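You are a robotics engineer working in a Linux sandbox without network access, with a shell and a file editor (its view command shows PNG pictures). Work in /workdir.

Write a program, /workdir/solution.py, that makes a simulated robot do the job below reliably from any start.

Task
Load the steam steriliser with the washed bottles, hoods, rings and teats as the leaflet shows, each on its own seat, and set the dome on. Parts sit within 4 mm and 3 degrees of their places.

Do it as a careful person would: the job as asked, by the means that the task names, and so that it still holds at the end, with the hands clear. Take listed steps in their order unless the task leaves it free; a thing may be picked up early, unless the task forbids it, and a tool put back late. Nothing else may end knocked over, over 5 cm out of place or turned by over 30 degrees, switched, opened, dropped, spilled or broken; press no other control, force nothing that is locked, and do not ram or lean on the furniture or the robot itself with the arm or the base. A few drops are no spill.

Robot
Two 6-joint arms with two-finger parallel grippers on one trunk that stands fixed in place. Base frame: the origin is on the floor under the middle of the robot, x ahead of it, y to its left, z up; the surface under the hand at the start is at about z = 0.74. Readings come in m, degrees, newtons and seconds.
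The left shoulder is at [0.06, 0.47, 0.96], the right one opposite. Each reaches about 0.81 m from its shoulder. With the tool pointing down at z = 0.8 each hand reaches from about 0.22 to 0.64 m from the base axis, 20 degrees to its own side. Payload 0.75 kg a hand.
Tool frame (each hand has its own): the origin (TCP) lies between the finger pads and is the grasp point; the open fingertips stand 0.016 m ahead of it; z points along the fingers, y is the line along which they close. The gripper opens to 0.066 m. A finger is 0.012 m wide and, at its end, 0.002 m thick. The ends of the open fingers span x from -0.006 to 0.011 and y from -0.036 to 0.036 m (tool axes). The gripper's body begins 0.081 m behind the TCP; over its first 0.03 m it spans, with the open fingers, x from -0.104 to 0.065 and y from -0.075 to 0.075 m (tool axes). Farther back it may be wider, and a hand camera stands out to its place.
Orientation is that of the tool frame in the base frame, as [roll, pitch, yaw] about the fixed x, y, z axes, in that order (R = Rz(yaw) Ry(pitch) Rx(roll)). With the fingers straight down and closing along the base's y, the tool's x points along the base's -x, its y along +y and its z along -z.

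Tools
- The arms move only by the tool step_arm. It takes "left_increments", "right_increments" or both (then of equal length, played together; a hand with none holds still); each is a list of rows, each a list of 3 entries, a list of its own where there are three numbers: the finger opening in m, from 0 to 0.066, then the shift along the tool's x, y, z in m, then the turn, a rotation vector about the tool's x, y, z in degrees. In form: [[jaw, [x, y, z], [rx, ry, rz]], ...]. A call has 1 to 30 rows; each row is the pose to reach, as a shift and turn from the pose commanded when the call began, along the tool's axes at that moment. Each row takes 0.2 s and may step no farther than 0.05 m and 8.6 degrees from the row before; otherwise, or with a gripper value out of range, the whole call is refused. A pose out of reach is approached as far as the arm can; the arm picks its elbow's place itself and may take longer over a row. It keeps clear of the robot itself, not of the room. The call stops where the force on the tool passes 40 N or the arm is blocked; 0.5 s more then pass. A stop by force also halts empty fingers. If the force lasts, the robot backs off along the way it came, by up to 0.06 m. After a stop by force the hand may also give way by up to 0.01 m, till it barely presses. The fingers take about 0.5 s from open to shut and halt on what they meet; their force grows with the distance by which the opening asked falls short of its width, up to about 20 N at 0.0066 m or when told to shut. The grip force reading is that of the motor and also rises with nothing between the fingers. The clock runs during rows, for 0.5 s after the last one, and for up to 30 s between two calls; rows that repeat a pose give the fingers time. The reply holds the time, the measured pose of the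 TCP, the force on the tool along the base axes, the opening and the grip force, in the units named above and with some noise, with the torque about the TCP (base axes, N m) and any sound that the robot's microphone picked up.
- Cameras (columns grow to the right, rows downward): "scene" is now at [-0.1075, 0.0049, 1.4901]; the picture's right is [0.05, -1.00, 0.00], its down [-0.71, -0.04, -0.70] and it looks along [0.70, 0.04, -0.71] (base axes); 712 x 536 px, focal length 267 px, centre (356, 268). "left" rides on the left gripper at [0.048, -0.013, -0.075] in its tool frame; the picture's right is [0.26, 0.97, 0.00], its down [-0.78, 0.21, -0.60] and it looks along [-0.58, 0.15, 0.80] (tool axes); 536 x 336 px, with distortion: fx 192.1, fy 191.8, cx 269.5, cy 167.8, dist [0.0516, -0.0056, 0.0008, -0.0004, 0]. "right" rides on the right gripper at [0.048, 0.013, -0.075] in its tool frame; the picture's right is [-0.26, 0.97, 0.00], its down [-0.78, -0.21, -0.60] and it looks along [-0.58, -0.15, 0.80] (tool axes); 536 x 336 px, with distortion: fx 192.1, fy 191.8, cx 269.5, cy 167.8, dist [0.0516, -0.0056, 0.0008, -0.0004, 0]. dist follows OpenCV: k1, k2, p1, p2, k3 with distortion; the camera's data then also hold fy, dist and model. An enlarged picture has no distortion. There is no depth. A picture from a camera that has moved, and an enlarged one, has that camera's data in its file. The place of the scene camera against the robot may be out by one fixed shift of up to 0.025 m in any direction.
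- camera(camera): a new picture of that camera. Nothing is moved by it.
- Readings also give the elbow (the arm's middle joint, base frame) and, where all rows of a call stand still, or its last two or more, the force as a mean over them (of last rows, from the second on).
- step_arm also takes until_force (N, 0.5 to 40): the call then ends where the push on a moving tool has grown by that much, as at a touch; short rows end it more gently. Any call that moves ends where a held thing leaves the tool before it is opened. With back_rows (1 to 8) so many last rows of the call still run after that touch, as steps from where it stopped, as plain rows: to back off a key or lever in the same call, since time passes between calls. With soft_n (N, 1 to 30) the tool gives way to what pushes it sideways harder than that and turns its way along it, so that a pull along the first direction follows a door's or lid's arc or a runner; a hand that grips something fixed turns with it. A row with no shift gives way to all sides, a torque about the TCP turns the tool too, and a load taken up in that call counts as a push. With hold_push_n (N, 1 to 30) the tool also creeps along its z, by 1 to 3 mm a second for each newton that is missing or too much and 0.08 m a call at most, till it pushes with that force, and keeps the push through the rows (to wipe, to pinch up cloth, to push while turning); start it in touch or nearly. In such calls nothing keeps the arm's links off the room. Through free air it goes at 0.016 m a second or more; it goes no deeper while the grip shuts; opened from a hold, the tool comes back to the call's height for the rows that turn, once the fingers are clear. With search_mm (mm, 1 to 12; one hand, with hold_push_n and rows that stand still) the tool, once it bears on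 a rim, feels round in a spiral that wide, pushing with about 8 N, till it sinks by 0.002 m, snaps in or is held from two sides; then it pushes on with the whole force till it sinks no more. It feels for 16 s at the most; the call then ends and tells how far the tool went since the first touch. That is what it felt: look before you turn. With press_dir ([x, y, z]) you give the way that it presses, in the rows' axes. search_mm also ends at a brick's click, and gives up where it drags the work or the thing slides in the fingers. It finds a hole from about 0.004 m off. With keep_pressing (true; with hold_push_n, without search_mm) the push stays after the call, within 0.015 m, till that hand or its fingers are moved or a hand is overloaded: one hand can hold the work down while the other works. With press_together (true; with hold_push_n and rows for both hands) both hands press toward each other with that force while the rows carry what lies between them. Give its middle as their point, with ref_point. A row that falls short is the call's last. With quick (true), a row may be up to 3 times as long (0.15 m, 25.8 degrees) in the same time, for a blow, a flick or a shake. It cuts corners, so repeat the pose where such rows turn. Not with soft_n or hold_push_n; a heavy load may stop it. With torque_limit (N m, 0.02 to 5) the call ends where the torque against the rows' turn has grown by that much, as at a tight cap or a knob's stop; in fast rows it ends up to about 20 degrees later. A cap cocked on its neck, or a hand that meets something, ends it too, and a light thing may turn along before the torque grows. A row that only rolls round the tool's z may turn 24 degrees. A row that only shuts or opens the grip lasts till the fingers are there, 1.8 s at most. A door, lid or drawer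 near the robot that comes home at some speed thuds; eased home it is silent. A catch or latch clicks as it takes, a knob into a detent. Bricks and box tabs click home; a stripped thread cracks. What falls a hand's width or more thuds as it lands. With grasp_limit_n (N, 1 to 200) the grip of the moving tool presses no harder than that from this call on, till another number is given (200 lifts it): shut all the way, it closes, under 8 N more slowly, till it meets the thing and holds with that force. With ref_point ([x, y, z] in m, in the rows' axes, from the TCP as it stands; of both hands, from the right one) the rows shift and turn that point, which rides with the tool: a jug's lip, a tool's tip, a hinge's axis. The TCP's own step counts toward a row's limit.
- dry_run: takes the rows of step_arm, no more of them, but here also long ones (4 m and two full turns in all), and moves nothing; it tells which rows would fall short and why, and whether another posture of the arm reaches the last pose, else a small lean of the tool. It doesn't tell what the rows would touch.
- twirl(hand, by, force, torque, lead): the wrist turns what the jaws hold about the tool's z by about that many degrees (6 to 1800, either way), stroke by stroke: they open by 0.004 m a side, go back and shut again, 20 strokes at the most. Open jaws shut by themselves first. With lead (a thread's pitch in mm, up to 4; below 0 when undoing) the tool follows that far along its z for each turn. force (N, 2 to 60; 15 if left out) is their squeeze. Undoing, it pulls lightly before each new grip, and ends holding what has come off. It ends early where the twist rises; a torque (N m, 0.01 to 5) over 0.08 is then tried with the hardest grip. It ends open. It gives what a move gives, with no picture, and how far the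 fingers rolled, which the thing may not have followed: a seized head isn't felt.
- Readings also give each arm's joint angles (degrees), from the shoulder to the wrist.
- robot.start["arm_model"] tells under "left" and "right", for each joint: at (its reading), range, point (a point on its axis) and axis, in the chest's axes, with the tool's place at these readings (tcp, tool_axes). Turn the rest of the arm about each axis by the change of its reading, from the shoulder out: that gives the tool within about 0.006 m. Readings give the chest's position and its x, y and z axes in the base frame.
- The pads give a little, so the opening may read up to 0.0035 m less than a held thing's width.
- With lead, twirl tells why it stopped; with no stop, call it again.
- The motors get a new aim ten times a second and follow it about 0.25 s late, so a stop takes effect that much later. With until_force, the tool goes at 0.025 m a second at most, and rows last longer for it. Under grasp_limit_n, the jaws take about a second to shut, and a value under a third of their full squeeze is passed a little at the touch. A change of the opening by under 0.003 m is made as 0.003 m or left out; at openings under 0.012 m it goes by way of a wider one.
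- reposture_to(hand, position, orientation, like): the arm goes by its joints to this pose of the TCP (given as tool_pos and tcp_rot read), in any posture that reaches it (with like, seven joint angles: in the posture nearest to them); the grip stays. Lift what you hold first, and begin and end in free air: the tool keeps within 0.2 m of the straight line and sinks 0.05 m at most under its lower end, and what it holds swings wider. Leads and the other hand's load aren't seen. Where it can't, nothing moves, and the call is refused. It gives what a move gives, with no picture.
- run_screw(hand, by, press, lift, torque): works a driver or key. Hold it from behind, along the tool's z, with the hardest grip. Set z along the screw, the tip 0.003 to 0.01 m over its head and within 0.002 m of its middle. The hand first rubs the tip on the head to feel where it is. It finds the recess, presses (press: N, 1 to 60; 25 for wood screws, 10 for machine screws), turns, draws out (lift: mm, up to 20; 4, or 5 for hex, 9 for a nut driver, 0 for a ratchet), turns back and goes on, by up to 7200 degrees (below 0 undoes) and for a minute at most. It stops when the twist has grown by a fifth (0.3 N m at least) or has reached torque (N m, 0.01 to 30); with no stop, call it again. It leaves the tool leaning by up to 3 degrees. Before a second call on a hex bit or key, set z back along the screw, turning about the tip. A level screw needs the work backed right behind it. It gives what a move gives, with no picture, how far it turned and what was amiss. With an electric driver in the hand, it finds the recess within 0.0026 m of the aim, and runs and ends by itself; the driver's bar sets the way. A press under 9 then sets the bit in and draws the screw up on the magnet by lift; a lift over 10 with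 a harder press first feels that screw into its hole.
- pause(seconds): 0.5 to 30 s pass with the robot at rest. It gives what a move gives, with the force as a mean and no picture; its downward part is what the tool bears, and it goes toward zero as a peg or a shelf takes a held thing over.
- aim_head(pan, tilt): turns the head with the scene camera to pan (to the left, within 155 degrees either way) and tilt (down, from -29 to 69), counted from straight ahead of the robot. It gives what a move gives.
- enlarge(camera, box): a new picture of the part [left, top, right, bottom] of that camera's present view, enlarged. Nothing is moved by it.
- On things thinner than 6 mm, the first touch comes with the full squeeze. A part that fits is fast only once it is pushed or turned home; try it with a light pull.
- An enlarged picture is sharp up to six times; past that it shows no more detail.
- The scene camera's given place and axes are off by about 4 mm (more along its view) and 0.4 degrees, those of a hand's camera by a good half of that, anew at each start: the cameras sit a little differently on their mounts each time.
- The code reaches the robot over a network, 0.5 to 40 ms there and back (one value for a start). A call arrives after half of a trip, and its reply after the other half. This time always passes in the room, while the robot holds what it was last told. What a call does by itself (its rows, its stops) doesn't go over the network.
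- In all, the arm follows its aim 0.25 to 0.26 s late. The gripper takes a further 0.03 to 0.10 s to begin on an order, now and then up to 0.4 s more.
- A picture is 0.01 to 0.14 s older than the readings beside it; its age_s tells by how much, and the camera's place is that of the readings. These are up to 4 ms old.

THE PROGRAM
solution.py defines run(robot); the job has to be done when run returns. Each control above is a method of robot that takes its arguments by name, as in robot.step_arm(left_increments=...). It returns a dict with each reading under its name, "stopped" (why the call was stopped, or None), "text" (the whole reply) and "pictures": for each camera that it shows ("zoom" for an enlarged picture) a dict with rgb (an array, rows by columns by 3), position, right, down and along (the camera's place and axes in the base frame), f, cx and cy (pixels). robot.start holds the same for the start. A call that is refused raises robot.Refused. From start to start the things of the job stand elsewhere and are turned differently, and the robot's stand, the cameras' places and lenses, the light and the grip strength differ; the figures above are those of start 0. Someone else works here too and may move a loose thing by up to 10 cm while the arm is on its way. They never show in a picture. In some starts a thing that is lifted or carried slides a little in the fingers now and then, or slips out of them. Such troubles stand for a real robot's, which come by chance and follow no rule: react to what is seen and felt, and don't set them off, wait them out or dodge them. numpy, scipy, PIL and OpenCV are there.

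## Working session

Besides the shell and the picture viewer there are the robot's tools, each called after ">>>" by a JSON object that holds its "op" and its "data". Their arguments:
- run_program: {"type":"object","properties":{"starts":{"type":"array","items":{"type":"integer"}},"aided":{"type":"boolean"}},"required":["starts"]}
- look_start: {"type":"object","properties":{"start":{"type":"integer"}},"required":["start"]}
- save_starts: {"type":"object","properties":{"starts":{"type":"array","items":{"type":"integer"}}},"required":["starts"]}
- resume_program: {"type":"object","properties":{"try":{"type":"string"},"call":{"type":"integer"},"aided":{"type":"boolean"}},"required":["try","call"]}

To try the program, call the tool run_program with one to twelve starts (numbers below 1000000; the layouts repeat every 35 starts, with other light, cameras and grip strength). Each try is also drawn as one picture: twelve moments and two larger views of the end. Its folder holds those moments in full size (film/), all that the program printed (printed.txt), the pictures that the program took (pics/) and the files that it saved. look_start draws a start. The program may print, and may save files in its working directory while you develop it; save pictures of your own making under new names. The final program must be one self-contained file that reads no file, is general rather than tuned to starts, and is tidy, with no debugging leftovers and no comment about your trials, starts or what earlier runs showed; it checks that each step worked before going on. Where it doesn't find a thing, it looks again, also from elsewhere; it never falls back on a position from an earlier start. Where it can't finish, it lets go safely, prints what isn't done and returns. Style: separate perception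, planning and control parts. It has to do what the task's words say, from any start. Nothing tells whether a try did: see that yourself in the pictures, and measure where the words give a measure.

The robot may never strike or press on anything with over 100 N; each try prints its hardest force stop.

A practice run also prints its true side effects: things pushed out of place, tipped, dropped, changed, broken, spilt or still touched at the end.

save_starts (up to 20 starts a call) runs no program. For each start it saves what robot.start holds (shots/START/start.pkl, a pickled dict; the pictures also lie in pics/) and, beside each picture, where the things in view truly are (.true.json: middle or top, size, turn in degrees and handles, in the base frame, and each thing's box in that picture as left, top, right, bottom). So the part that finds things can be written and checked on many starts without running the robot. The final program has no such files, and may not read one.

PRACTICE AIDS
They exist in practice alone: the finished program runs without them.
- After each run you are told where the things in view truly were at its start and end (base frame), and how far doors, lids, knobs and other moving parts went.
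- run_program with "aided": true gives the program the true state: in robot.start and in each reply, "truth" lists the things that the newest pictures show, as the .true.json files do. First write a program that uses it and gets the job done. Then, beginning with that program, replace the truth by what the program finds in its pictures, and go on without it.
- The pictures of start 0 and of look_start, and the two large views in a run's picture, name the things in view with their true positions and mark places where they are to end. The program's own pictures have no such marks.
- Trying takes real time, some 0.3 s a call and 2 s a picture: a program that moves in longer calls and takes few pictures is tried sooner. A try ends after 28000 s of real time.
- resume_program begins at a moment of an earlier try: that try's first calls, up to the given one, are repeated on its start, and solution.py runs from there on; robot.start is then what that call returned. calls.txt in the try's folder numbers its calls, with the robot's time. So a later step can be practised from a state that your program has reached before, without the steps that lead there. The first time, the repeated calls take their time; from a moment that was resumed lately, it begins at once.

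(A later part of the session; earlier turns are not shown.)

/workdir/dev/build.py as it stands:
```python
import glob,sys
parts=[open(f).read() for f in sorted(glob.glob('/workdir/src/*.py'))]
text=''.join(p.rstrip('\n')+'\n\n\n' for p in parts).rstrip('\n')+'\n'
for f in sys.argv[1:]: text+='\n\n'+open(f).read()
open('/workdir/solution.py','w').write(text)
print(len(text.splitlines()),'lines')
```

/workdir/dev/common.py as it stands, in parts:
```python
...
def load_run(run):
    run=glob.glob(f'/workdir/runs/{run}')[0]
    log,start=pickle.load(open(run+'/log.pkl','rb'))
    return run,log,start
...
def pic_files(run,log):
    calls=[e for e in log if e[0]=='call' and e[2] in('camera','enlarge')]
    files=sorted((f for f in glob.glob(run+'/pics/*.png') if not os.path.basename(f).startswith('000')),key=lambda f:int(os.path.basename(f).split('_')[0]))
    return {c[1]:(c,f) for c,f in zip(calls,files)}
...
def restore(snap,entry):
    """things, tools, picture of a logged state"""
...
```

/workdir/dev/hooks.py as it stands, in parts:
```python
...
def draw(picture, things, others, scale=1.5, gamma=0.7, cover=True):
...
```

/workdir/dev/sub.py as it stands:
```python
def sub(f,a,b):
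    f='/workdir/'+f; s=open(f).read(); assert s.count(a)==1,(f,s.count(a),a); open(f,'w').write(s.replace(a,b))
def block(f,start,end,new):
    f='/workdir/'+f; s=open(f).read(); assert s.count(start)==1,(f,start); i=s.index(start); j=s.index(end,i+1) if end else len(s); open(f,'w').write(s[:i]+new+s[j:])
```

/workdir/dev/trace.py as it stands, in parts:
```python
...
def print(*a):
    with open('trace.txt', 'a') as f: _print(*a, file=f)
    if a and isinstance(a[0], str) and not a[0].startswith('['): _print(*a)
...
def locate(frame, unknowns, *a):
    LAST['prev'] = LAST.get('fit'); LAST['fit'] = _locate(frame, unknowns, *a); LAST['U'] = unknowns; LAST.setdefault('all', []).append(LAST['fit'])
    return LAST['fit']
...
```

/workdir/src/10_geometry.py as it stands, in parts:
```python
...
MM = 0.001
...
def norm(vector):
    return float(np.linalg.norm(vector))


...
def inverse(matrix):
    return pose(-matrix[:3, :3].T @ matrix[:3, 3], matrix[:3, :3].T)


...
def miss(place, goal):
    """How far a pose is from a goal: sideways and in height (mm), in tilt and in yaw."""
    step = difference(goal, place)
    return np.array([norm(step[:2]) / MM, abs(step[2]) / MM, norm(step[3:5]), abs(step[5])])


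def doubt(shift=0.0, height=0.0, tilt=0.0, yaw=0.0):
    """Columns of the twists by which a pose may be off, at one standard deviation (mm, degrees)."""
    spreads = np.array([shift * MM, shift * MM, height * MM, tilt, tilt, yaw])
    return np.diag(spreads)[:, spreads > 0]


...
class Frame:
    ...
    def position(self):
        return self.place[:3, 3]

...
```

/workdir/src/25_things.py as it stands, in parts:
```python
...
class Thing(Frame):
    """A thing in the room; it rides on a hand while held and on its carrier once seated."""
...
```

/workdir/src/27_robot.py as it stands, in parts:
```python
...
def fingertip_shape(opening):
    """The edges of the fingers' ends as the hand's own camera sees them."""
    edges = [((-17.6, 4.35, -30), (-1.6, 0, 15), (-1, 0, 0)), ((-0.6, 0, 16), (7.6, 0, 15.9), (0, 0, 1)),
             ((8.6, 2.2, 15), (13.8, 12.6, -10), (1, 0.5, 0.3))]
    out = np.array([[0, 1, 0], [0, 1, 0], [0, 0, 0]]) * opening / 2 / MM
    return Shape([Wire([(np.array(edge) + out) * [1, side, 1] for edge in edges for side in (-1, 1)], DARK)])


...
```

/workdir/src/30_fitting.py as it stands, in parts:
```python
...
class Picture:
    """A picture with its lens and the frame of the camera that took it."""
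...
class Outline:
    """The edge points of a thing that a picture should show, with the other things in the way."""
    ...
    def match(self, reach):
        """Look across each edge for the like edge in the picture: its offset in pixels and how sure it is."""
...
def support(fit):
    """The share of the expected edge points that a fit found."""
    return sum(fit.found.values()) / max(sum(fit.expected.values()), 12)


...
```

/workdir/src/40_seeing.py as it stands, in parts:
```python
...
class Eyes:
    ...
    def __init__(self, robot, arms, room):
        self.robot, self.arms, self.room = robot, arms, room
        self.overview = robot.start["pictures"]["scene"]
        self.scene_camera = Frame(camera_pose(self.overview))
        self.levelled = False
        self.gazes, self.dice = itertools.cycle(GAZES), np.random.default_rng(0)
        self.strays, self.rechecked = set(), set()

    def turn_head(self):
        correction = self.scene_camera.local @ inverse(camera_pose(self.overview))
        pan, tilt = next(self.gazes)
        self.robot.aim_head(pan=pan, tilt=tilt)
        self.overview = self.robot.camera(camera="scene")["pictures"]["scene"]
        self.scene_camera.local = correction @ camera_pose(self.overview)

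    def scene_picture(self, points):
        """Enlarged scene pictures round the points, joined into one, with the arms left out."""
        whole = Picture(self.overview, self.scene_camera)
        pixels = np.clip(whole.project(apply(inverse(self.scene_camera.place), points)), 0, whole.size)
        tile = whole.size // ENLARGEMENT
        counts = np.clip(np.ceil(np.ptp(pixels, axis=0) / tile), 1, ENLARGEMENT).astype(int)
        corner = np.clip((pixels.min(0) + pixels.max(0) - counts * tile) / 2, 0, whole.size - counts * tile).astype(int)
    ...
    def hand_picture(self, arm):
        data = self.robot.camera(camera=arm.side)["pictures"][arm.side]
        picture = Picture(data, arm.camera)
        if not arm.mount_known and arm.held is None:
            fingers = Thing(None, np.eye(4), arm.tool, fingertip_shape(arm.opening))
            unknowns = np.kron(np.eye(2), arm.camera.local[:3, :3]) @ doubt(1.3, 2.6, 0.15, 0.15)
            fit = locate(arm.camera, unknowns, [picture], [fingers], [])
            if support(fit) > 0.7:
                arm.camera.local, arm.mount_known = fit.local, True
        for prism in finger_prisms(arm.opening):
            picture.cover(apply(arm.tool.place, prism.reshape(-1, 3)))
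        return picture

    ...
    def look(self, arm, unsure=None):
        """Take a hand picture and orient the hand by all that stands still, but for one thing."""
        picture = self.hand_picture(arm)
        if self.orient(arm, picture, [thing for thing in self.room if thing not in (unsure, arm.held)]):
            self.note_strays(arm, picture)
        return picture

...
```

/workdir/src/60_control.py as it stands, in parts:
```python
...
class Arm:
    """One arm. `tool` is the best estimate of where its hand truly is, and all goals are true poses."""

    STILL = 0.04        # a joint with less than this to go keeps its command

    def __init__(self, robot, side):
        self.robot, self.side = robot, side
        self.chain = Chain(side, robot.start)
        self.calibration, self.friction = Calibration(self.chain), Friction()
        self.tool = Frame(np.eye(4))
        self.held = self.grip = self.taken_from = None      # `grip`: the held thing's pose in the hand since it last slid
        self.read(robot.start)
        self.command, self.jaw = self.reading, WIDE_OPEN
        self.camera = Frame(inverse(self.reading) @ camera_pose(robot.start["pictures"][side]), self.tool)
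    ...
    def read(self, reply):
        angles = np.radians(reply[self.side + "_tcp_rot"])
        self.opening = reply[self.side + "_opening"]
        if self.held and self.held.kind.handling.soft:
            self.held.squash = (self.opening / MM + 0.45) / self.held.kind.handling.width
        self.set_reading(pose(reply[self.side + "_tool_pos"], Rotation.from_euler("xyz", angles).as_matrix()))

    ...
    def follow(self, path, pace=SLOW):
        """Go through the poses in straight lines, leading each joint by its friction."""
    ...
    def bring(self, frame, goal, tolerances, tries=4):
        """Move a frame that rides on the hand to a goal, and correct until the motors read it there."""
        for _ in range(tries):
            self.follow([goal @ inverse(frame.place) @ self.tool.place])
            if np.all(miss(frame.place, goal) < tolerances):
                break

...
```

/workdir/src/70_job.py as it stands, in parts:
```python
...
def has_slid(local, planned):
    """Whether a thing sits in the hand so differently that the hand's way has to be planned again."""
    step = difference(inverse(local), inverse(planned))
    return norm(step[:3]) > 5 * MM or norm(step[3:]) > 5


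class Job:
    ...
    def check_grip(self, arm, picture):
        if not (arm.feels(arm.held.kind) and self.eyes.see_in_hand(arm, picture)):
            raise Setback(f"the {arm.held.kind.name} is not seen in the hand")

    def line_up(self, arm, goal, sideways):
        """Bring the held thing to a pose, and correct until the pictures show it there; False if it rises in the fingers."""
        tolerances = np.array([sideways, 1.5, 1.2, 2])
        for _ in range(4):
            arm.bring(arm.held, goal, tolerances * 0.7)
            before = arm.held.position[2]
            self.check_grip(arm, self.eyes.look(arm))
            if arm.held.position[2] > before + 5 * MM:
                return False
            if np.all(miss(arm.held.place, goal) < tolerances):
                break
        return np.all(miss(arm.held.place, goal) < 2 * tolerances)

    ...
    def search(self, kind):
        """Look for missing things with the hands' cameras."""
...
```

```bash
cd /workdir && python3 - <<'EOF'
exec(open('/workdir/dev/sub.py').read())
sub('src/40_seeing.py','''        self.strays, self.rechecked = set(), set()

''','''        self.strays, self.rechecked = set(), set()
        for arm in arms:
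            self.see_mount(arm, Picture(robot.start["pictures"][arm.side], arm.camera))

    @staticmethod
    def see_mount(arm, picture):
        """Find how a camera sits on its hand, from the first picture that shows both fingertips clearly."""
        if not arm.mount_known and arm.held is None:
            fingers = Thing(None, np.eye(4), arm.tool, fingertip_shape(arm.opening))
            unknowns = np.kron(np.eye(2), arm.camera.local[:3, :3]) @ doubt(1.3, 2.6, 0.15, 0.15)
            fit = locate(arm.camera, unknowns, [picture], [fingers], [])
            if support(fit) > 0.85:
                arm.camera.local, arm.mount_known = fit.local, True

''')
sub('src/40_seeing.py','''        picture = Picture(data, arm.camera)
        if not arm.mount_known and arm.held is None:
            fingers = Thing(None, np.eye(4), arm.tool, fingertip_shape(arm.opening))
            unknowns = np.kron(np.eye(2), arm.camera.local[:3, :3]) @ doubt(1.3, 2.6, 0.15, 0.15)
            fit = locate(arm.camera, unknowns, [picture], [fingers], [])
            if support(fit) > 0.7:
                arm.camera.local, arm.mount_known = fit.local, True
''','''        picture = Picture(data, arm.camera)
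        self.see_mount(arm, picture)
''')
EOF
python3 - <<'EOF'
import glob,re,numpy as np
rows=[]
for f in sorted(glob.glob('/workdir/runs/0[23]*/trace.txt')):
    put=None
    for l in open(f):
        if ' PUT ' in l: put=l.split(' PUT ')[1].split()[0]
        if ' jaw ' in l and 'bring' not in l or 'SETBACK' in l: put=None
        m=re.search(r'bring (\d+) calls, z (\S+) left \(([^)]*)\) F \[([^\]]*)\]',l)
        if m and put:
            v=list(map(float,m.group(3).split())); F=list(map(float,m.group(4).replace(',',' ').split()))
            rows.append((f.split('/')[3],l.split(']')[0],put,int(m.group(1)),v,F))
print(len(rows))
dz=np.array([r[4][2] for r in rows]); xy=np.array([np.hypot(*r[4][:2]) for r in rows]); F=np.array([np.linalg.norm(r[5]) for r in rows])
print('dz',np.percentile(dz,[0,.1,1,50,99,99.9,100]).round(1),'xy',np.percentile(xy,[50,99,99.9,100]).round(1),'F',np.percentile(F,[50,90,99,99.9,100]).round(1))
for r,z,s,f in zip(rows,dz,xy,F):
    if z<-2 or s>2.8 or f>22: print(r)
EOF
```

```text
4035
dz [-14.8  -4.8  -2.9   0.    2.9   4.6   5.2] xy [0.8 2.4 3.4 7.8] F [ 6.1 12.4 16.  18.  33.1]
('020_start10', '[330 417s', 'ring', 4, [-0.5, 1.1, -4.1, 0.2, 0.2, -0.1], [8.0, -13.3, 1.1])
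('020_start10', '[536 669s', 'teat', 4, [-1.1, -2.6, -1.1, -0.6, 0.4, 0.2], [-4.3, 7.0, -1.0])
('020_start10', '[598 734s', 'dome', 4, [-1.2, 2.8, 1.2, 0.5, 0.1, 0.2], [-1.4, -1.8, -2.0])
('020_start10', '[607 740s', 'dome', 4, [-1.2, -1.5, -2.1, -0.3, 0.2, 0.2], [3.7, 5.4, -3.9])
('020_start11', '[56 92s', 'hood', 4, [-0.9, -2.0, -2.1, 0.0, 0.2, -0.1], [5.9, -10.7, -3.3])
('020_start11', '[570 740s', 'dome', 3, [-0.4, -0.7, -4.6, -0.4, -0.0, 0.1], [6.9, 7.7, 1.4])
('020_start12', '[287 387s', 'ring', 2, [-0.8, -0.5, -2.8, -0.0, 0.2, -0.2], [1.1, -1.3, 2.0])
('020_start12', '[356 478s', 'ring', 2, [-0.2, 1.2, -3.0, 0.4, 0.3, -0.2], [2.9, -3.6, -2.0])
('020_start13', '[385 506s', 'teat', 4, [-1.4, 0.5, -2.6, 0.4, 0.6, -0.0], [-1.1, 0.8, 1.9])
('020_start15', '[339 430s', 'ring', 4, [0.6, 1.7, -2.6, 0.2, 0.0, 0.3], [3.2, -3.2, -1.4])
('020_start16', '[141 193s', 'bottle', 4, [2.9, -1.3, 5.0, -0.4, -0.5, -0.1], [-3.4, 4.6, -0.4])
('021_start12', '[51 85s', 'hood', 2, [0.1, 2.0, -4.6, 0.5, 0.4, 0.0], [2.3, -2.8, -3.1])
('021_start12', '[400 528s', 'teat', 4, [-0.8, 0.8, -4.3, 0.5, 0.7, 0.2], [12.0, -10.8, 1.6])
('023_start19', '[252 310s', 'bottle', 4, [-1.2, 2.0, -2.5, 0.3, 0.3, 0.2], [1.2, -0.6, -3.0])
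('023_start35', '[59 90s', 'hood', 4, [-0.3, -0.0, -2.6, 0.1, 0.7, 0.5], [-4.8, 2.7, 1.8])
('023_start35', '[64 94s', 'hood', 4, [3.3, -0.9, 2.5, 0.1, -0.6, 0.2], [2.9, -0.3, 1.0])
('023_start35', '[69 98s', 'hood', 4, [-0.9, 0.5, -2.3, 0.2, 0.1, -0.0], [9.6, -4.0, -3.4])
('023_start35', '[162 208s', 'bottle', 4, [-1.3, 0.8, -2.3, 0.3, 0.4, 0.1], [1.4, -0.6, 2.8])
('023_start35', '[364 449s', 'ring', 4, [-2.0, 0.3, -2.6, -0.1, 0.3, -0.2], [-3.4, 4.4, 0.5])
('023_start35', '[502 610s', 'teat', 4, [-0.2, 1.1, -4.1, 0.1, 0.1, 0.1], [-8.4, 8.7, -2.3])
('023_start35', '[634 770s', 'dome', 4, [1.8, 2.6, 3.1, 0.5, -0.3, 0.0], [-8.2, -7.0, -4.4])
('023_start35', '[650 782s', 'dome', 4, [-1.0, -0.6, -3.2, -0.1, 0.2, -0.1], [8.8, 8.9, -0.4])
('023_start35', '[662 790s', 'dome', 4, [-2.8, -0.9, -4.0, -0.2, 0.2, 0.3], [1.1, 1.5, -5.4])
('023_start43', '[184 224s', 'bottle', 4, [-1.1, 0.9, -2.1, 0.2, 0.4, 0.1], [8.5, -5.6, 0.8])
('023_start46', '[143 195s', 'bottle', 4, [-1.3, -0.5, -2.3, -0.0, 0.2, -0.2], [8.6, -9.4, -0.8])
('023_start46', '[151 201s', 'bottle', 4, [-1.9, 1.4, -2.6, 0.3, 0.3, 0.2], [3.1, -3.0, -3.3])
('023_start46', '[280 358s', 'rack', 4, [-0.8, -0.8, -2.5, -0.3, 0.5, 0.1], [3.9, 4.2, -3.7])
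('024_start36', '[75 98s', 'hood', 4, [-1.1, -0.3, -2.4, -0.1, -0.1, 0.2], [-1.4, 1.9, -2.7])
('025_start44', '[519 684s', 'teat', 4, [0.1, 0.3, -3.1, 0.3, 0.2, -0.1], [6.7, -8.5, 0.0])
('025_start44', '[527 692s', 'teat', 4, [-1.0, -1.4, -2.2, -0.1, 0.2, -0.3], [4.4, -5.1, -2.7])
('026_start37', '[207 291s', 'bottle', 4, [-2.3, 2.5, -4.9, 0.4, 0.6, -0.1], [-0.6, -0.3, -3.2])
('026_start37', '[650 876s', 'dome', 4, [-0.3, -0.8, -4.5, -0.3, 0.2, 0.1], [1.5, 0.8, -4.0])
('027_start38', '[555 682s', 'dome', 4, [-0.8, -0.3, -2.2, -0.1, 0.1, 0.1], [2.6, 4.1, -4.7])
('027_start39', '[424 551s', 'teat', 1, [0.7, 0.4, -2.4, -0.0, -0.0, 0.1], [-2.9, 2.3, -2.8])
('027_start39', '[465 596s', 'teat', 4, [-0.3, 0.2, -2.5, -0.0, -0.2, -0.2], [-7.0, 9.6, -1.5])
('027_start39', '[535 677s', 'teat', 4, [-2.4, 1.9, -4.8, 0.3, 0.5, 0.2], [0.1, -0.5, -3.0])
('027_start39', '[581 731s', 'dome', 4, [-0.2, -1.9, -4.7, -0.6, 0.3, 0.1], [5.3, 6.1, -2.0])
('027_start41', '[57 91s', 'hood', 2, [-0.8, -0.5, -2.5, -0.0, 0.5, -0.3], [1.9, -2.5, -2.2])
('027_start42', '[159 211s', 'bottle', 4, [-2.5, 3.8, -3.7, 0.7, 0.5, 0.0], [6.6, -7.2, -0.2])
('027_start42', '[513 646s', 'teat', 4, [-1.2, -0.2, -3.0, 0.2, 0.5, 0.4], [2.3, -2.4, -1.5])
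('027_start45', '[59 98s', 'hood', 4, [-2.3, 1.5, -3.3, 0.5, 0.6, -0.2], [9.1, -8.2, -1.7])
('027_start45', '[579 734s', 'dome', 4, [-2.0, -2.6, -4.7, -0.6, 0.4, 0.1], [6.4, 8.7, 0.1])
('027_start47', '[512 684s', 'dome', 3, [1.3, -0.3, -2.6, -0.3, 0.1, -0.3], [2.2, 5.3, -1.7])
('027_start49', '[67 104s', 'hood', 1, [-0.8, -1.1, -3.4, -0.1, 0.4, 0.2], [1.6, -3.0, -2.8])
('027_start49', '[71 111s', 'hood', 4, [-1.1, 1.4, -2.1, 0.0, 0.2, 0.2], [2.9, -5.4, -2.9])
('027_start51', '[202 282s', 'bottle', 4, [-1.4, 2.9, -0.1, 0.2, 0.4, -0.0], [0.6, -0.1, 2.5])
('027_start51', '[319 429s', 'ring', 1, [-0.2, 1.0, -2.3, 0.2, 0.2, -0.1], [5.2, -10.5, 1.3])
('028_start50', '[399 523s', 'teat', 1, [0.3, 0.1, -3.9, -0.3, 0.1, -0.0], [-3.9, 4.3, -3.8])
('028_start52', '[140 203s', 'bottle', 4, [1.6, -2.6, 4.3, -0.4, -0.3, 0.3], [-0.5, 0.5, 1.5])
('028_start52', '[180 251s', 'bottle', 4, [-0.7, -3.1, 0.9, -0.4, 0.1, -0.1], [-0.6, -1.4, 1.4])
('028_start52', '[274 369s', 'rack', 4, [-1.8, 0.9, -2.7, -0.1, 0.2, 0.0], [6.2, 9.5, 0.5])
('028_start53', '[418 559s', 'teat', 4, [-1.1, 1.5, -2.7, 0.1, 0.6, -0.2], [5.5, -5.1, -0.7])
('028_start53', '[553 736s', 'dome', 4, [0.8, 0.2, -2.7, 0.2, 0.0, -0.5], [0.2, 0.5, -5.8])
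('028_start53', '[559 740s', 'dome', 4, [-0.3, -2.5, -3.7, -0.6, 0.3, -0.1], [2.6, 4.6, -2.6])
('028_start54', '[35 59s', 'hood', 4, [-0.6, 0.9, -2.5, 0.1, 0.3, 0.3], [1.1, -1.2, -4.2])
('028_start54', '[432 531s', 'teat', 2, [-0.1, -0.5, -2.6, -0.1, -0.1, -0.3], [-1.3, 1.1, -2.2])
('028_start70', '[199 279s', 'bottle', 2, [-0.4, -0.0, -2.9, -0.0, 0.3, 0.0], [-0.6, 0.3, -2.6])
('028_start72', '[311 418s', 'ring', 4, [-0.4, 1.4, -5.0, 0.4, 0.2, -0.1], [-1.4, 3.3, -2.7])
('028_start74', '[177 256s', 'bottle', 1, [-1.1, 0.2, -2.1, -0.0, 0.1, 0.1], [9.9, -5.7, -0.2])
('028_start74', '[488 638s', 'teat', 4, [0.7, 0.4, -3.1, -0.1, 0.0, -0.0], [7.3, -4.9, -1.2])
('028_start74', '[573 736s', 'dome', 4, [-2.6, -1.2, -3.4, -0.3, 0.5, 0.1], [7.6, 6.9, -2.1])
('029_start76', '[559 768s', 'teat', 4, [-0.4, -0.3, -2.1, -0.0, 0.0, -0.0], [-6.0, 9.0, -1.9])
('029_start76', '[830 1123s', 'dome', 1, [-0.1, -0.3, -2.2, 0.1, 0.2, 0.2], [-5.5, 3.3, -5.1])
('029_start77', '[108 157s', 'hood', 4, [3.0, -0.5, 2.9, -0.3, -0.4, 0.5], [6.4, -6.1, -0.8])
('029_start78', '[100 148s', 'hood', 4, [-2.0, 1.3, -3.2, 0.4, 0.4, 0.3], [1.0, -2.2, 2.6])
('030_start77', '[618 743s', 'ring', 2, [0.4, 0.5, -2.1, 0.1, 0.2, 0.2], [4.2, -3.6, -0.8])
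('030_start79', '[109 165s', 'hood', 4, [-2.8, -0.1, -4.8, 0.1, 0.5, 0.1], [-1.1, 1.9, 8.0])
('030_start79', '[248 338s', 'bottle', 4, [-3.1, -0.7, -0.1, -0.0, 0.3, -0.5], [0.0, -0.3, 1.0])
('030_start79', '[263 350s', 'bottle', 4, [-1.1, 1.6, -2.2, 0.0, 0.5, 0.2], [7.4, -3.8, -1.5])
('030_start80', '[514 698s', 'ring', 4, [-1.4, 0.8, -3.4, 0.5, 0.5, -0.1], [7.4, -6.9, -0.8])
('030_start80', '[519 702s', 'ring', 4, [-1.6, 0.1, -3.8, 0.1, 0.4, -0.4], [1.3, -0.5, -3.1])
('030_start81', '[37 66s', 'hood', 4, [-0.7, 0.4, -2.7, 0.2, 0.3, 0.2], [-2.4, 4.8, 1.4])
('030_start81', '[826 1044s', 'dome', 1, [-0.6, -0.6, -2.5, -0.3, 0.2, 0.1], [-3.5, -3.7, -3.2])
('030_start81', '[850 1065s', 'dome', 4, [-1.5, -2.2, -2.4, -0.5, 0.2, 0.2], [0.1, -0.1, -1.5])
('031_start82', '[66 105s', 'hood', 4, [-1.0, 0.4, -2.3, 0.2, 0.2, 0.0], [3.6, -3.3, 8.7])
('031_start82', '[371 494s', 'ring', 4, [-0.5, 0.4, -2.2, 0.3, 0.3, -0.0], [8.8, -7.5, 0.3])
('031_start82', '[477 620s', 'teat', 4, [-0.2, 0.8, -2.4, 0.1, 0.2, -0.1], [9.8, -9.4, 0.4])
('031_start83', '[585 724s', 'teat', 4, [0.3, 0.0, -2.1, 0.2, 0.0, -0.0], [-3.2, 2.0, 1.0])
('031_start84', '[502 624s', 'teat', 4, [1.0, 1.3, -2.1, 0.0, -0.2, -0.1], [-1.9, 2.8, -2.5])
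('031_start84', '[536 664s', 'teat', 4, [-0.6, -0.7, -4.2, 0.0, 0.2, -0.4], [-3.7, 2.9, 0.4])
('031_start84', '[541 668s', 'teat', 4, [-2.5, 2.0, -4.1, 0.6, 0.4, -0.1], [-0.6, -0.2, -3.3])
('031_start85', '[352 486s', 'ring', 4, [-0.4, 1.6, -4.3, 0.5, 0.4, 0.0], [4.2, -6.3, -0.9])
('031_start85', '[513 677s', 'teat', 4, [-0.3, -0.1, -2.2, 0.1, 0.1, 0.1], [-7.8, 6.3, -1.5])
('031_start85', '[550 723s', 'teat', 4, [-1.2, 1.4, -2.4, 0.5, 0.2, -0.2], [5.5, -7.5, 0.0])
('031_start85', '[667 868s', 'dome', 4, [-2.5, 1.3, 0.0, 0.2, 0.4, 0.0], [7.5, 9.3, -2.4])
('031_start87', '[177 246s', 'bottle', 4, [-0.5, 2.2, -5.3, 0.3, 0.2, 0.2], [0.9, -0.4, -3.8])
('031_start88', '[134 189s', 'hood', 1, [0.5, 0.9, -2.1, 0.2, -0.1, -0.0], [5.0, -2.1, -2.7])
('031_start88', '[476 614s', 'teat', 4, [-1.4, 0.8, -2.5, 0.3, 0.4, -0.1], [-7.0, 6.5, -1.0])
('031_start89', '[690 850s', 'dome', 4, [-0.9, 0.4, -4.3, 0.2, 0.2, 0.1], [-4.7, 6.6, 12.3])
('031_start89', '[696 855s', 'dome', 4, [-1.0, 1.3, -4.1, 0.4, 0.4, -0.2], [-8.1, 7.1, 16.3])
('031_start89', '[702 860s', 'dome', 4, [-2.5, -0.0, -3.4, 0.1, 0.4, -0.1], [-10.3, 7.8, 22.2])
('031_start89', '[708 864s', 'dome', 4, [-0.5, -0.7, -2.0, -0.1, 0.2, 0.0], [-12.9, 11.4, 23.7])
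('034_start126', '[31 56s', 'hood', 1, [0.3, -0.6, -4.2, -0.1, 0.3, 0.1], [-9.5, 5.1, 0.1])
('034_start126', '[47 72s', 'hood', 4, [0.6, 2.1, -2.8, 0.6, -0.3, -0.0], [0.6, 0.1, 6.9])
('034_start126', '[52 79s', 'hood', 4, [3.7, 6.1, -3.4, 0.2, 0.3, 0.5], [5.3, -8.0, 7.4])
('034_start126', '[95 142s', 'hood', 4, [-0.7, 0.9, -2.6, 0.2, 0.6, 0.1], [11.9, -5.7, -4.0])
('034_start126', '[694 891s', 'rack', 4, [-0.4, 0.4, -3.2, 0.3, 0.4, 0.1], [-5.1, 4.7, -1.3])
('034_start21', '[42 72s', 'hood', 1, [-0.6, 0.1, -2.2, 0.1, 0.2, 0.1], [-9.5, 4.9, -0.1])
('034_start21', '[59 90s', 'hood', 4, [-0.5, 0.1, -2.3, 0.3, -0.4, -0.3], [-1.1, 2.9, 12.8])
('034_start21', '[64 98s', 'hood', 4, [-7.3, -2.8, -14.8, 0.9, 1.2, -0.5], [-6.9, 7.7, 31.4])
('034_start21', '[245 342s', 'bottle', 4, [-1.8, 1.7, -3.2, 0.4, 0.4, 0.1], [-7.4, 7.1, -0.7])
('034_start21', '[388 523s', 'rack', 4, [-0.1, -0.6, -2.7, -0.2, 0.1, 0.1], [8.0, 5.4, -2.9])
('034_start21', '[696 915s', 'teat', 2, [-1.4, 0.6, -2.9, -0.0, 0.2, -0.9], [-6.4, 6.8, -0.3])
('034_start56', '[95 146s', 'hood', 2, [-0.8, 0.4, -2.4, 0.0, 0.3, 0.3], [3.2, -1.9, -3.1])
('034_start56', '[162 231s', 'bottle', 1, [-0.1, -0.1, -2.2, 0.2, 0.1, -0.1], [-8.3, 8.5, -2.0])
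('034_start56', '[166 235s', 'bottle', 4, [-2.6, 3.7, -2.8, 0.8, 0.4, -0.5], [1.8, -2.2, 1.0])
('034_start91', '[149 223s', 'bottle', 4, [-0.3, 0.3, -2.5, 0.1, 0.1, 0.1], [0.5, -0.9, 2.4])
('034_start91', '[284 401s', 'rack', 1, [0.4, -0.1, -2.7, 0.1, 0.3, -0.3], [12.0, 9.3, -1.5])
('034_start91', '[327 454s', 'ring', 1, [-0.1, 0.4, -3.0, 0.3, 0.1, -0.0], [-0.3, 0.9, 2.1])
```

```bash
cd /workdir && grep -n -A32 "PUT dome" runs/031_start89/trace.txt | tail -24 | cut -c1-190; python3 - <<'EOF'
import glob,re,numpy as np
rows=[]
for f in sorted(glob.glob('/workdir/runs/0[23]*/trace.txt')):
    for l in open(f):
        m=re.search(r'bring (\d+) calls, z (\S+) left \(([^)]*)\) F \[([^\]]*)\]',l)
        if m: rows.append((float(m.group(4).split(',')[2]),f.split('/')[3],l.split(']')[0]))
rows.sort(reverse=True); print(len(rows),rows[:16])
EOF
```

```text
764-[727 880s]   inhand dome True  sup 0.93 chi 0.5 (0.2 0.1 -0.2 0.0 -0.0 -0.0) sup 0.93 chi 0.1 (0.3 0.0 -0.4 0.0 -0.0 0.0) n 134 sq 1.000
765-[728 882s]   bring 1 calls, z 156.2 left (0.1 -0.5 0.8 -0.1 -0.1 0.0) F [-0.5, 0.3, -2.0] jaw 30.7
766-[729 882s]   orient l True sup 0.61 n 227 chi 0.8 (0.1 0.2 0.2 -0.0 0.0 0.1) sd (0.5 0.5 0.4 0.2 0.2 0.1)
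767-[730 882s]   refit dome held scene True sup 0.84 n 189 chi 1.0 (0.1 -0.2 -0.0 0.0 -0.0 0.3) sd (0.2 0.2 0.3 2.7 0.3 3.1)
768-[730 882s]   inhand dome True  sup 0.80 chi 0.3 (0.1 0.1 -0.1 -0.0 -0.0 0.0) sup 0.82 chi 0.1 (0.2 0.1 -0.3 -0.0 -0.0 0.0) n 128 sq 1.000
769-[731 885s]   bring 1 calls, z 112.2 left (0.3 -0.0 -0.8 0.0 -0.2 -0.3) F [-0.1, -0.1, 0.5] jaw 30.7
770-[732 885s]   orient l True sup 0.56 n 288 chi 0.7 (-0.1 -0.2 -0.4 -0.0 0.0 0.1) sd (0.3 0.3 0.3 0.1 0.1 0.1)
771-[733 885s]   refit dome held scene True sup 0.88 n 133 chi 0.3 (-0.0 0.7 -0.0 0.3 0.0 0.1) sd (0.2 0.3 0.3 2.8 0.3 3.1)
772-[733 885s]   inhand dome True  sup 0.84 chi 0.4 (-0.4 -0.2 0.2 0.1 -0.2 -0.0) sup 0.91 chi 0.2 (-2.8 -1.2 1.7 0.4 -1.1 -0.2) n 44 sq 1.000
773-[735 888s]   bring 2 calls, z 72.2 left (-0.1 -0.8 -0.1 -0.2 0.0 -0.1) F [5.3, -4.6, -3.6] jaw 30.7
774-[736 888s]   orient l True sup 0.52 n 300 chi 0.9 (-0.3 -0.0 0.1 -0.1 0.0 0.1) sd (0.2 0.2 0.2 0.1 0.1 0.1)
775-[737 888s]   refit dome held scene True sup 0.59 n 86 chi 0.2 (-0.0 0.2 0.0 0.1 0.0 -0.0) sd (0.2 0.3 0.3 2.8 0.4 3.1)
776-[737 888s]   inhand dome True  sup 0.95 chi 0.3 (-0.5 0.2 0.3 0.0 -0.2 0.0) sup 0.98 chi 0.3 (-5.5 1.3 3.3 -0.3 -2.1 0.3) n 44 sq 1.000
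777-[738 890s]   bring 1 calls, z 62.2 left (-1.1 -0.1 -0.2 -0.0 0.4 0.1) F [0.1, -0.5, -0.2] jaw 30.7
778-[739 890s]   orient l True sup 0.48 n 252 chi 0.9 (-0.1 -0.0 -0.4 -0.0 -0.0 0.0) sd (0.2 0.2 0.2 0.1 0.1 0.1)
779-[740 890s]   refit dome held scene True sup 0.60 n 65 chi 0.2 (0.0 0.7 0.0 0.2 -0.0 0.0) sd (0.3 0.3 0.3 2.8 0.5 3.1)
780-[740 890s]   inhand dome True  sup 1.00 chi 0.2 (-0.3 -0.3 0.2 0.1 -0.1 -0.1) sup 1.00 chi 0.1 (-2.3 -0.9 1.4 0.2 -0.9 -0.2) n 44 sq 1.000
781-[741 892s]   jaw 0.044 {} -> 0.0437 0.0
782-[742 892s]   orient l True sup 0.51 n 267 chi 0.4 (-0.1 -0.1 0.0 0.0 0.0 0.0) sd (0.2 0.2 0.1 0.1 0.1 0.1)
783-[743 892s] REST dome  level 0.75 askew 0.76 n 168 (1.2 0.2 0.4 0.0) askew (1.4 0.2 0.5 0.0) sd 0.1
784-[744 894s]   travel l True sigma 0.6 left (-0.6 0.2 -36.3 0.5 0.6 -0.1)
785-[745 899s]   travel l True sigma 1.4 left (-1.6 0.2 3.2 1.2 -0.1 0.4)
786-[753 899s] SURVEY 20 ste 0.61/0.62 0.1|tra 0.83/0.82 0.0|dom* 0.74/0.67 0.9
787-The steriliser is loaded and its dome is on.
6606 [(32.8, '029_start79', '[365 508s'), (31.4, '034_start21', '[64 98s'), (23.7, '031_start89', '[708 864s'), (22.2, '031_start89', '[702 860s'), (16.3, '031_start89', '[696 855s'), (12.8, '034_start21', '[59 90s'), (12.3, '031_start89', '[690 850s'), (11.4, '029_start79', '[363 503s'), (9.3, '034_start126', '[59 94s'), (8.7, '031_start82', '[66 105s'), (8.0, '031_start83', '[149 196s'), (8.0, '030_start79', '[109 165s'), (7.9, '034_start21', '[74 117s'), (7.6, '031_start82', '[69 107s'), (7.4, '034_start126', '[52 79s'), (6.9, '034_start126', '[47 72s')]
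```

```bash
cd /workdir && grep -nE "^\[(6[6-9][0-9]|7[012][0-9]) " runs/031_start89/trace.txt | grep -v orient | cut -c1-175; grep -nE "^\[3(5[6-9]|6[0-9]) " runs/029_start79/trace.txt | cut -c1-175
```

```text
706:[661 824s]   refit dome held scene True sup 0.90 n 226 chi 1.0 (-0.1 -0.1 -0.3 0.0 -0.0 0.2) sd (0.1 0.2 0.2 3.0 0.2 3.3)
707:[661 824s]   inhand dome True  sup 0.98 chi 0.6 (0.4 -0.0 0.2 -0.0 0.1 0.0) sup 0.98 chi 0.1 (0.3 0.0 0.4 -0.0 0.1 0.0) n 122 sq 1.000
708:[661 824s] PUT dome  grip error (-1.4 0.4 1.7 -0.1 -0.4 0.2)
709:[662 825s]   bring 1 calls, z 217.9 left (1.7 -0.7 0.4 0.0 0.1 0.1) F [4.1, -2.5, -2.5] jaw 31.1
710:[664 827s]   bring 2 calls, z 220.2 left (0.5 1.6 -0.3 0.2 -0.2 0.0) F [-5.6, 3.8, -6.1] jaw 31.1
712:[666 827s]   refit dome held scene True sup 0.88 n 221 chi 1.0 (-0.4 0.3 -0.3 0.1 0.1 0.1) sd (0.1 0.2 0.2 3.1 0.2 3.3)
713:[666 827s]   inhand dome True  sup 0.97 chi 0.3 (-0.1 0.0 -0.1 0.0 0.0 -0.0) sup 0.98 chi 0.1 (-0.1 0.0 -0.2 0.0 0.0 -0.0) n 123 sq 1.000
714:[668 831s]   bring 2 calls, z 170.2 left (-0.4 -0.8 0.2 -0.0 -0.1 -0.0) F [5.8, -4.4, -0.4] jaw 31.1
716:[670 831s]   refit dome held scene True sup 0.89 n 216 chi 0.4 (-0.3 0.1 -0.1 0.1 0.1 0.0) sd (0.2 0.2 0.2 3.1 0.2 3.3)
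717:[670 831s]   inhand dome True  sup 0.89 chi 0.4 (-0.6 0.2 0.1 -0.0 -0.1 0.0) sup 0.89 chi 0.1 (-0.6 0.2 0.1 -0.0 -0.1 0.0) n 123 sq 1.000
718:[674 836s]   bring 4 calls, z 156.2 left (0.4 0.8 -0.3 0.2 -0.1 -0.2) F [-4.1, 2.6, -4.2] jaw 31.1
720:[676 836s]   refit dome held scene True sup 0.84 n 198 chi 1.1 (-0.3 0.1 -0.2 0.1 0.1 0.3) sd (0.2 0.2 0.2 3.1 0.2 3.3)
721:[676 836s]   inhand dome True  sup 0.88 chi 0.2 (-0.3 0.1 0.2 -0.0 -0.1 0.0) sup 0.88 chi 0.0 (-0.3 0.1 0.2 -0.0 -0.1 0.0) n 119 sq 1.000
722:[678 839s]   bring 2 calls, z 112.2 left (1.0 0.1 0.2 -0.1 -0.1 -0.0) F [0.5, 0.3, 0.6] jaw 31.1
724:[680 839s]   refit dome held scene True sup 0.88 n 143 chi 0.5 (-0.5 0.4 -0.1 0.1 0.1 0.1) sd (0.2 0.2 0.2 3.1 0.3 3.3)
725:[680 839s]   inhand dome True  sup 0.91 chi 0.5 (-0.3 0.4 0.0 -0.0 -0.1 0.0) sup 0.87 chi 0.3 (0.6 -0.2 -0.8 0.2 0.2 -0.1) n 46 sq 1.000
726:[684 845s]   bring 4 calls, z 72.2 left (0.1 0.6 0.5 0.2 -0.2 -0.3) F [4.9, -4.3, -1.8] jaw 31.1
728:[686 845s]   refit dome held scene True sup 0.60 n 93 chi 0.4 (0.0 0.3 0.0 0.1 -0.0 0.1) sd (0.2 0.3 0.3 3.1 0.4 3.3)
729:[686 845s]   inhand dome True  sup 0.87 chi 0.2 (-0.1 -0.1 -0.0 0.1 -0.0 -0.0) sup 0.83 chi 0.1 (0.4 -0.6 -0.6 0.2 0.2 -0.1) n 46 sq 1.000
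730:[690 850s]   bring 4 calls, z 62.2 left (-0.9 0.4 -4.3 0.2 0.2 0.1) F [-4.7, 6.6, 12.3] jaw 31.1
732:[692 850s]   refit dome held scene True sup 0.63 n 97 chi 0.7 (1.4 -1.1 -0.0 -0.3 -0.5 0.3) sd (0.2 0.3 0.3 3.1 0.4 3.3)
733:[692 850s]   inhand dome True  sup 0.91 chi 0.6 (-0.5 -0.2 0.2 0.1 -0.3 -0.1) sup 0.94 chi 0.2 (-0.7 -1.4 0.2 0.4 -0.4 -0.3) n 46 sq 1.000
734:[696 855s]   bring 4 calls, z 62.2 left (-1.0 1.3 -4.1 0.4 0.4 -0.2) F [-8.1, 7.1, 16.3] jaw 31.1
736:[698 855s]   refit dome held scene True sup 0.45 n 68 chi 0.6 (-1.2 -0.9 -0.0 -0.2 0.4 0.0) sd (0.3 0.3 0.3 3.1 0.6 3.3)
737:[698 855s]   inhand dome True  sup 0.89 chi 0.4 (-0.5 -0.3 0.2 0.1 -0.2 -0.1) sup 0.91 chi 0.3 (-0.2 -2.3 -0.2 0.6 -0.1 -0.4) n 47 sq 1.000
738:[702 860s]   bring 4 calls, z 62.2 left (-2.5 -0.0 -3.4 0.1 0.4 -0.1) F [-10.3, 7.8, 22.2] jaw 31.1
740:[704 860s]   refit dome held scene True sup 0.57 n 85 chi 0.9 (2.0 -1.6 0.0 -0.5 -0.6 0.3) sd (0.3 0.3 0.3 3.1 0.5 3.2)
741:[704 860s]   inhand dome True  sup 0.96 chi 0.9 (-1.3 -0.3 0.4 0.0 -0.5 -0.0) sup 0.96 chi 0.2 (-3.2 -0.7 1.7 0.2 -1.3 -0.1) n 46 sq 1.000
742:[708 864s]   bring 4 calls, z 62.2 left (-0.5 -0.7 -2.0 -0.1 0.2 0.0) F [-12.9, 11.4, 23.7] jaw 31.1
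744:[710 864s]   refit dome held scene True sup 0.60 n 88 chi 1.0 (4.8 -2.8 -0.0 -0.9 -1.6 0.2) sd (0.3 0.3 0.3 3.0 0.5 3.2)
745:[710 864s]   inhand dome True  sup 0.95 chi 1.2 (-1.2 0.6 0.2 -0.0 -0.5 0.1) sup 0.98 chi 0.3 (-2.8 -0.4 1.0 0.3 -1.2 -0.0) n 44 sq 1.000
746:[710 864s] LOWER FAILED
747:[711 867s]   travel l True sigma 0.7 left (-3.1 4.6 -130.9 -2.0 -2.6 0.5)
749:[713 867s]   refit dome held scene True sup 0.85 n 202 chi 0.6 (0.3 -0.0 -0.1 0.0 -0.1 0.1) sd (0.1 0.2 0.2 2.7 0.2 3.1)
750:[713 867s]   inhand dome True  sup 0.94 chi 1.8 (-4.0 -1.2 1.9 0.3 -1.6 -0.2) sup 0.95 chi 0.4 (-3.9 -1.4 1.3 0.3 -1.6 -0.3) n 134 sq 1.000
751:[714 870s]   travel l True sigma 1.0 left (-1.5 1.0 -151.6 -0.3 -0.5 0.1)
753:[716 870s]   refit dome held scene True sup 0.82 n 197 chi 0.8 (0.1 -0.3 -0.1 -0.0 -0.0 0.3) sd (0.1 0.2 0.2 2.7 0.2 3.1)
754:[716 870s]   inhand dome True  sup 0.96 chi 0.5 (0.2 -0.2 -0.3 0.1 0.0 -0.0) sup 0.96 chi 0.1 (0.3 -0.2 -0.5 0.1 0.0 -0.0) n 134 sq 1.000
755:[716 870s] PUT dome REPLANNED grip error (-16.3 0.5 9.6 -1.0 -6.2 -1.2)
756:[717 871s]   bring 1 calls, z 211.8 left (0.9 -0.3 1.7 -0.2 -0.1 0.5) F [7.7, -5.6, 0.7] jaw 30.7
757:[721 876s]   bring 4 calls, z 220.2 left (1.4 0.4 -0.6 -0.1 -0.3 -0.1) F [-6.2, 3.6, -6.2] jaw 30.7
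759:[723 876s]   refit dome held scene True sup 0.89 n 213 chi 1.0 (0.2 -0.3 -0.0 -0.0 0.0 0.1) sd (0.1 0.2 0.2 2.7 0.2 3.1)
760:[723 876s]   inhand dome True  sup 0.98 chi 0.5 (0.3 0.1 -0.4 -0.0 0.0 0.0) sup 0.98 chi 0.1 (0.4 0.1 -0.6 -0.1 0.0 0.0) n 134 sq 1.000
761:[725 880s]   bring 2 calls, z 170.2 left (-1.4 0.1 -0.4 -0.1 0.3 -0.0) F [-0.1, 0.6, 0.1] jaw 30.7
763:[727 880s]   refit dome held scene True sup 0.88 n 208 chi 0.7 (0.1 -0.3 -0.0 -0.0 -0.0 0.2) sd (0.2 0.2 0.3 2.7 0.2 3.1)
764:[727 880s]   inhand dome True  sup 0.93 chi 0.5 (0.2 0.1 -0.2 0.0 -0.0 -0.0) sup 0.93 chi 0.1 (0.3 0.0 -0.4 0.0 -0.0 0.0) n 134 sq 1.000
765:[728 882s]   bring 1 calls, z 156.2 left (0.1 -0.5 0.8 -0.1 -0.1 0.0) F [-0.5, 0.3, -2.0] jaw 30.7
364:[356 487s]   carrier ste 0.85/0.86 0.1 (-0.1 0.0 0.0 0.0 0.0 0.0)
365:[356 487s] NOTE FAKE rack [0.0478 0.0469]
366:[357 492s]   travel l True sigma 1.1 left (9.0 17.1 -42.8 1.4 -0.6 0.7)
367:[358 492s]   carrier ste 0.07/0.07 1.5 GONE (0.0 0.0 0.0 0.0 0.0 0.0)
368:[358 492s] SETBACK the steriliser is not where it was
370:[359 498s]   travel l True sigma 1.1 left (-23.6 -6.7 -32.4 1.6 1.6 -1.5)
371:[363 503s]   bring 4 calls, z 32.1 left (1.3 2.6 -1.2 0.6 -0.2 0.2) F [-5.7, 8.6, 11.4] jaw 23.0
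372:[365 508s]   bring 2 calls, z 1.0 left (-5.8 11.7 -29.2 3.0 1.1 -0.3) F [-5.5, 12.9, 32.8] jaw 23.0
373:[366 509s]   jaw 0.0358 {} -> 0.0359 0.1
374:[368 518s]   travel l True sigma 1.8 left (1.8 -3.0 22.7 2.0 -5.1 -0.3)
```

```bash
cd /workdir && python3 - <<'EOF'
exec(open('/workdir/dev/sub.py').read())
sub('src/60_control.py','''        self.opening = reply[self.side + "_opening"]
''','''        self.opening, self.bears = reply[self.side + "_opening"], reply[self.side + "_wrist_force"][2] > self.BEARING_FORCE
''')
sub('src/60_control.py','''    STILL = 0.04        # a joint with less than this to go keeps its command
''','''    STILL = 0.04            # a joint with less than this to go keeps its command
    BEARING_FORCE = 11.0    # N; an upward force beyond the joints' friction: the hand, or its load, bears on something
''')
sub('src/60_control.py','''        """Move a frame that rides on the hand to a goal, and correct until the motors read it there."""
        for _ in range(tries):
            self.follow([goal @ inverse(frame.place) @ self.tool.place])
            if np.all(miss(frame.place, goal) < tolerances):''','''        """Move a frame that rides on the hand to a goal, and correct until the motors read it there or it is held up."""
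        for _ in range(tries):
            self.follow([goal @ inverse(frame.place) @ self.tool.place])
            if self.bears or np.all(miss(frame.place, goal) < tolerances):''')
sub('src/70_job.py','''and correct until the pictures show it there; False if it rises in the fingers."""''','''and correct until the pictures show it there; tells whether it got there."""''')
sub('src/70_job.py','''            before = arm.held.position[2]
            self.check_grip(arm, self.eyes.look(arm))
            if arm.held.position[2] > before + 5 * MM:
                return False
            if np.all(miss(arm.held.place, goal) < tolerances):''','''            before = arm.held.local
            self.check_grip(arm, self.eyes.look(arm))
            if has_slid(arm.held.local, before):
                return False
            if arm.bears or np.all(miss(arm.held.place, goal) < tolerances):''')
EOF
grep -B4 -A2 "SETBACK a loose" runs/034_start56/trace.txt runs/034_start91/trace.txt | cut -c1-330; grep -c "SETBACK a loose" runs/03[01]*/trace.txt | grep -v ":0"
cat > dev/s1.py <<'EOF'
exec(open('/workdir/dev/common.py').read())
run,log,start=load_run(sys.argv[1]); n=int(sys.argv[2]); P=pic_files(run,log)
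snap=[e[3] for e in log if e[0]=='state' and e[1]==n][0]
things,tools,pic=restore(snap,P[n]); side=P[n][0][3]['camera']
for t in things:
    if t.kind.handling and norm(t.position-tools[side].position)<.25:
        o=Outline(pic,t,things)
        if len(o): print(t.kind.name,t.position,len(o),np.mean(o.match(4)[1]>.4).round(2))
cv2.imwrite('pics/m1.png',draw(pic,things,things,2))
EOF
```

```text
runs/034_start56/trace.txt-[390 521s]   travel l True sigma 0.6 left (-0.5 0.1 -23.9 0.1 -0.1 -0.1)
runs/034_start56/trace.txt-[390 521s] PICK ring left tilt 44 yaws -115 -0 (0.490 0.397 0.744) -> (0.526 -0.008 0.902)
runs/034_start56/trace.txt-[391 529s]   travel l True sigma 1.2 left (1.3 4.7 -11.6 1.1 0.1 0.4)
runs/034_start56/trace.txt-[392 529s]   orient l True sup 0.68 n 685 chi 0.4 (-0.0 -0.0 0.0 -0.1 0.0 -0.0) sd (0.3 0.1 0.2 0.0 0.1 0.1)
runs/034_start56/trace.txt:[392 529s] SETBACK a loose thing is not seen where it was, and may be in the way
runs/034_start56/trace.txt-Setback: a loose thing is not seen where it was, and may be in the way.
runs/034_start56/trace.txt-[393 534s]   travel l True sigma 1.8 left (-0.1 -1.7 5.2 0.5 -0.1 0.2)
runs/030_start80/trace.txt:1
runs/031_start83/trace.txt:1
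runs/031_start87/trace.txt:1
runs/031_start88/trace.txt:1
runs/031_start89/trace.txt:1
```

```bash
cd /workdir && python3 dev/s1.py 034_start56 392 && cp pics/m1.png pics/m2.png; for r in 030_start80 031_start83 031_start87 031_start88 031_start89 034_start21 034_start126; do echo $r $(grep "SETBACK a loose" runs/$r/trace.txt | cut -c1-14); done
```

```text
ring [0.4897 0.3972 0.744 ] 98 0.0
ring [0.4894 0.3232 0.744 ] 99 0.91
ring [0.4893 0.2492 0.744 ] 87 0.94
teat [0.4217 0.4713 0.744 ] 86 0.93
teat [0.4214 0.3234 0.744 ] 96 0.93
teat [0.4212 0.2494 0.744 ] 93 0.69
030_start80 [82 132s] SETB
031_start83 [107 152s] SET
031_start87 [77 120s] SETB
031_start88 [18 36s] SETBA
031_start89 [178 244s] SET
034_start21 [14 34s] SETBA [414 552s] SET
034_start126 [388 516s] SET
```

View /workdir/pics/m2.png

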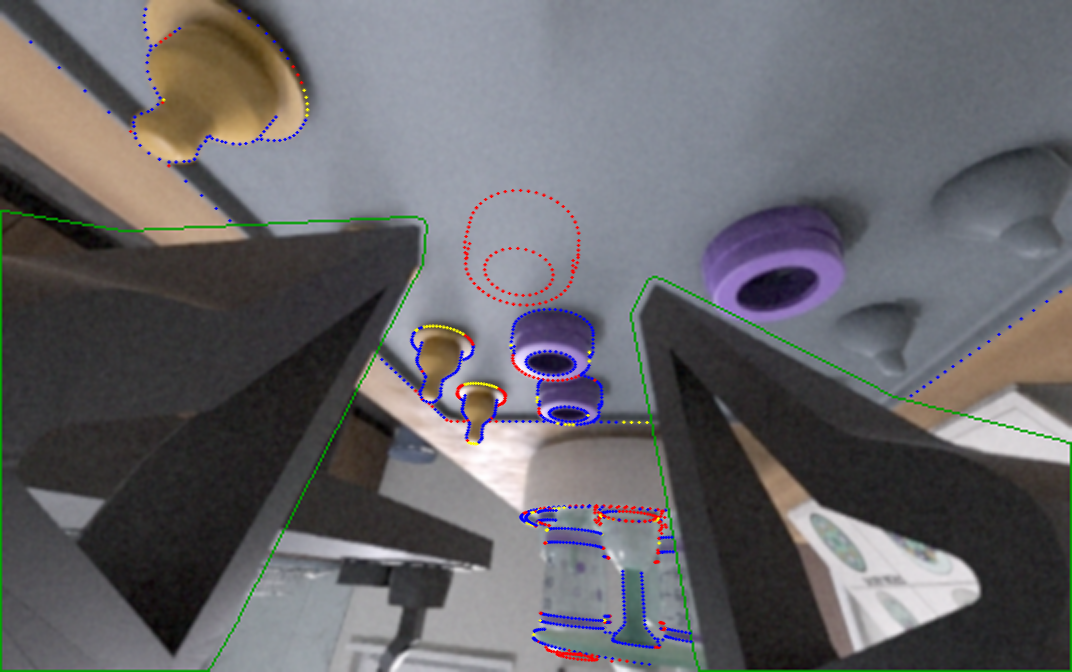

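```bash
cd /workdir && awk 'length>128{print FILENAME": "FNR": "length}' src/*.py; python3 dev/build.py dev/hooks.py dev/trace.py && python3 -c "import ast;ast.parse(open('solution.py').read())"
```

```text
1922 lines
```

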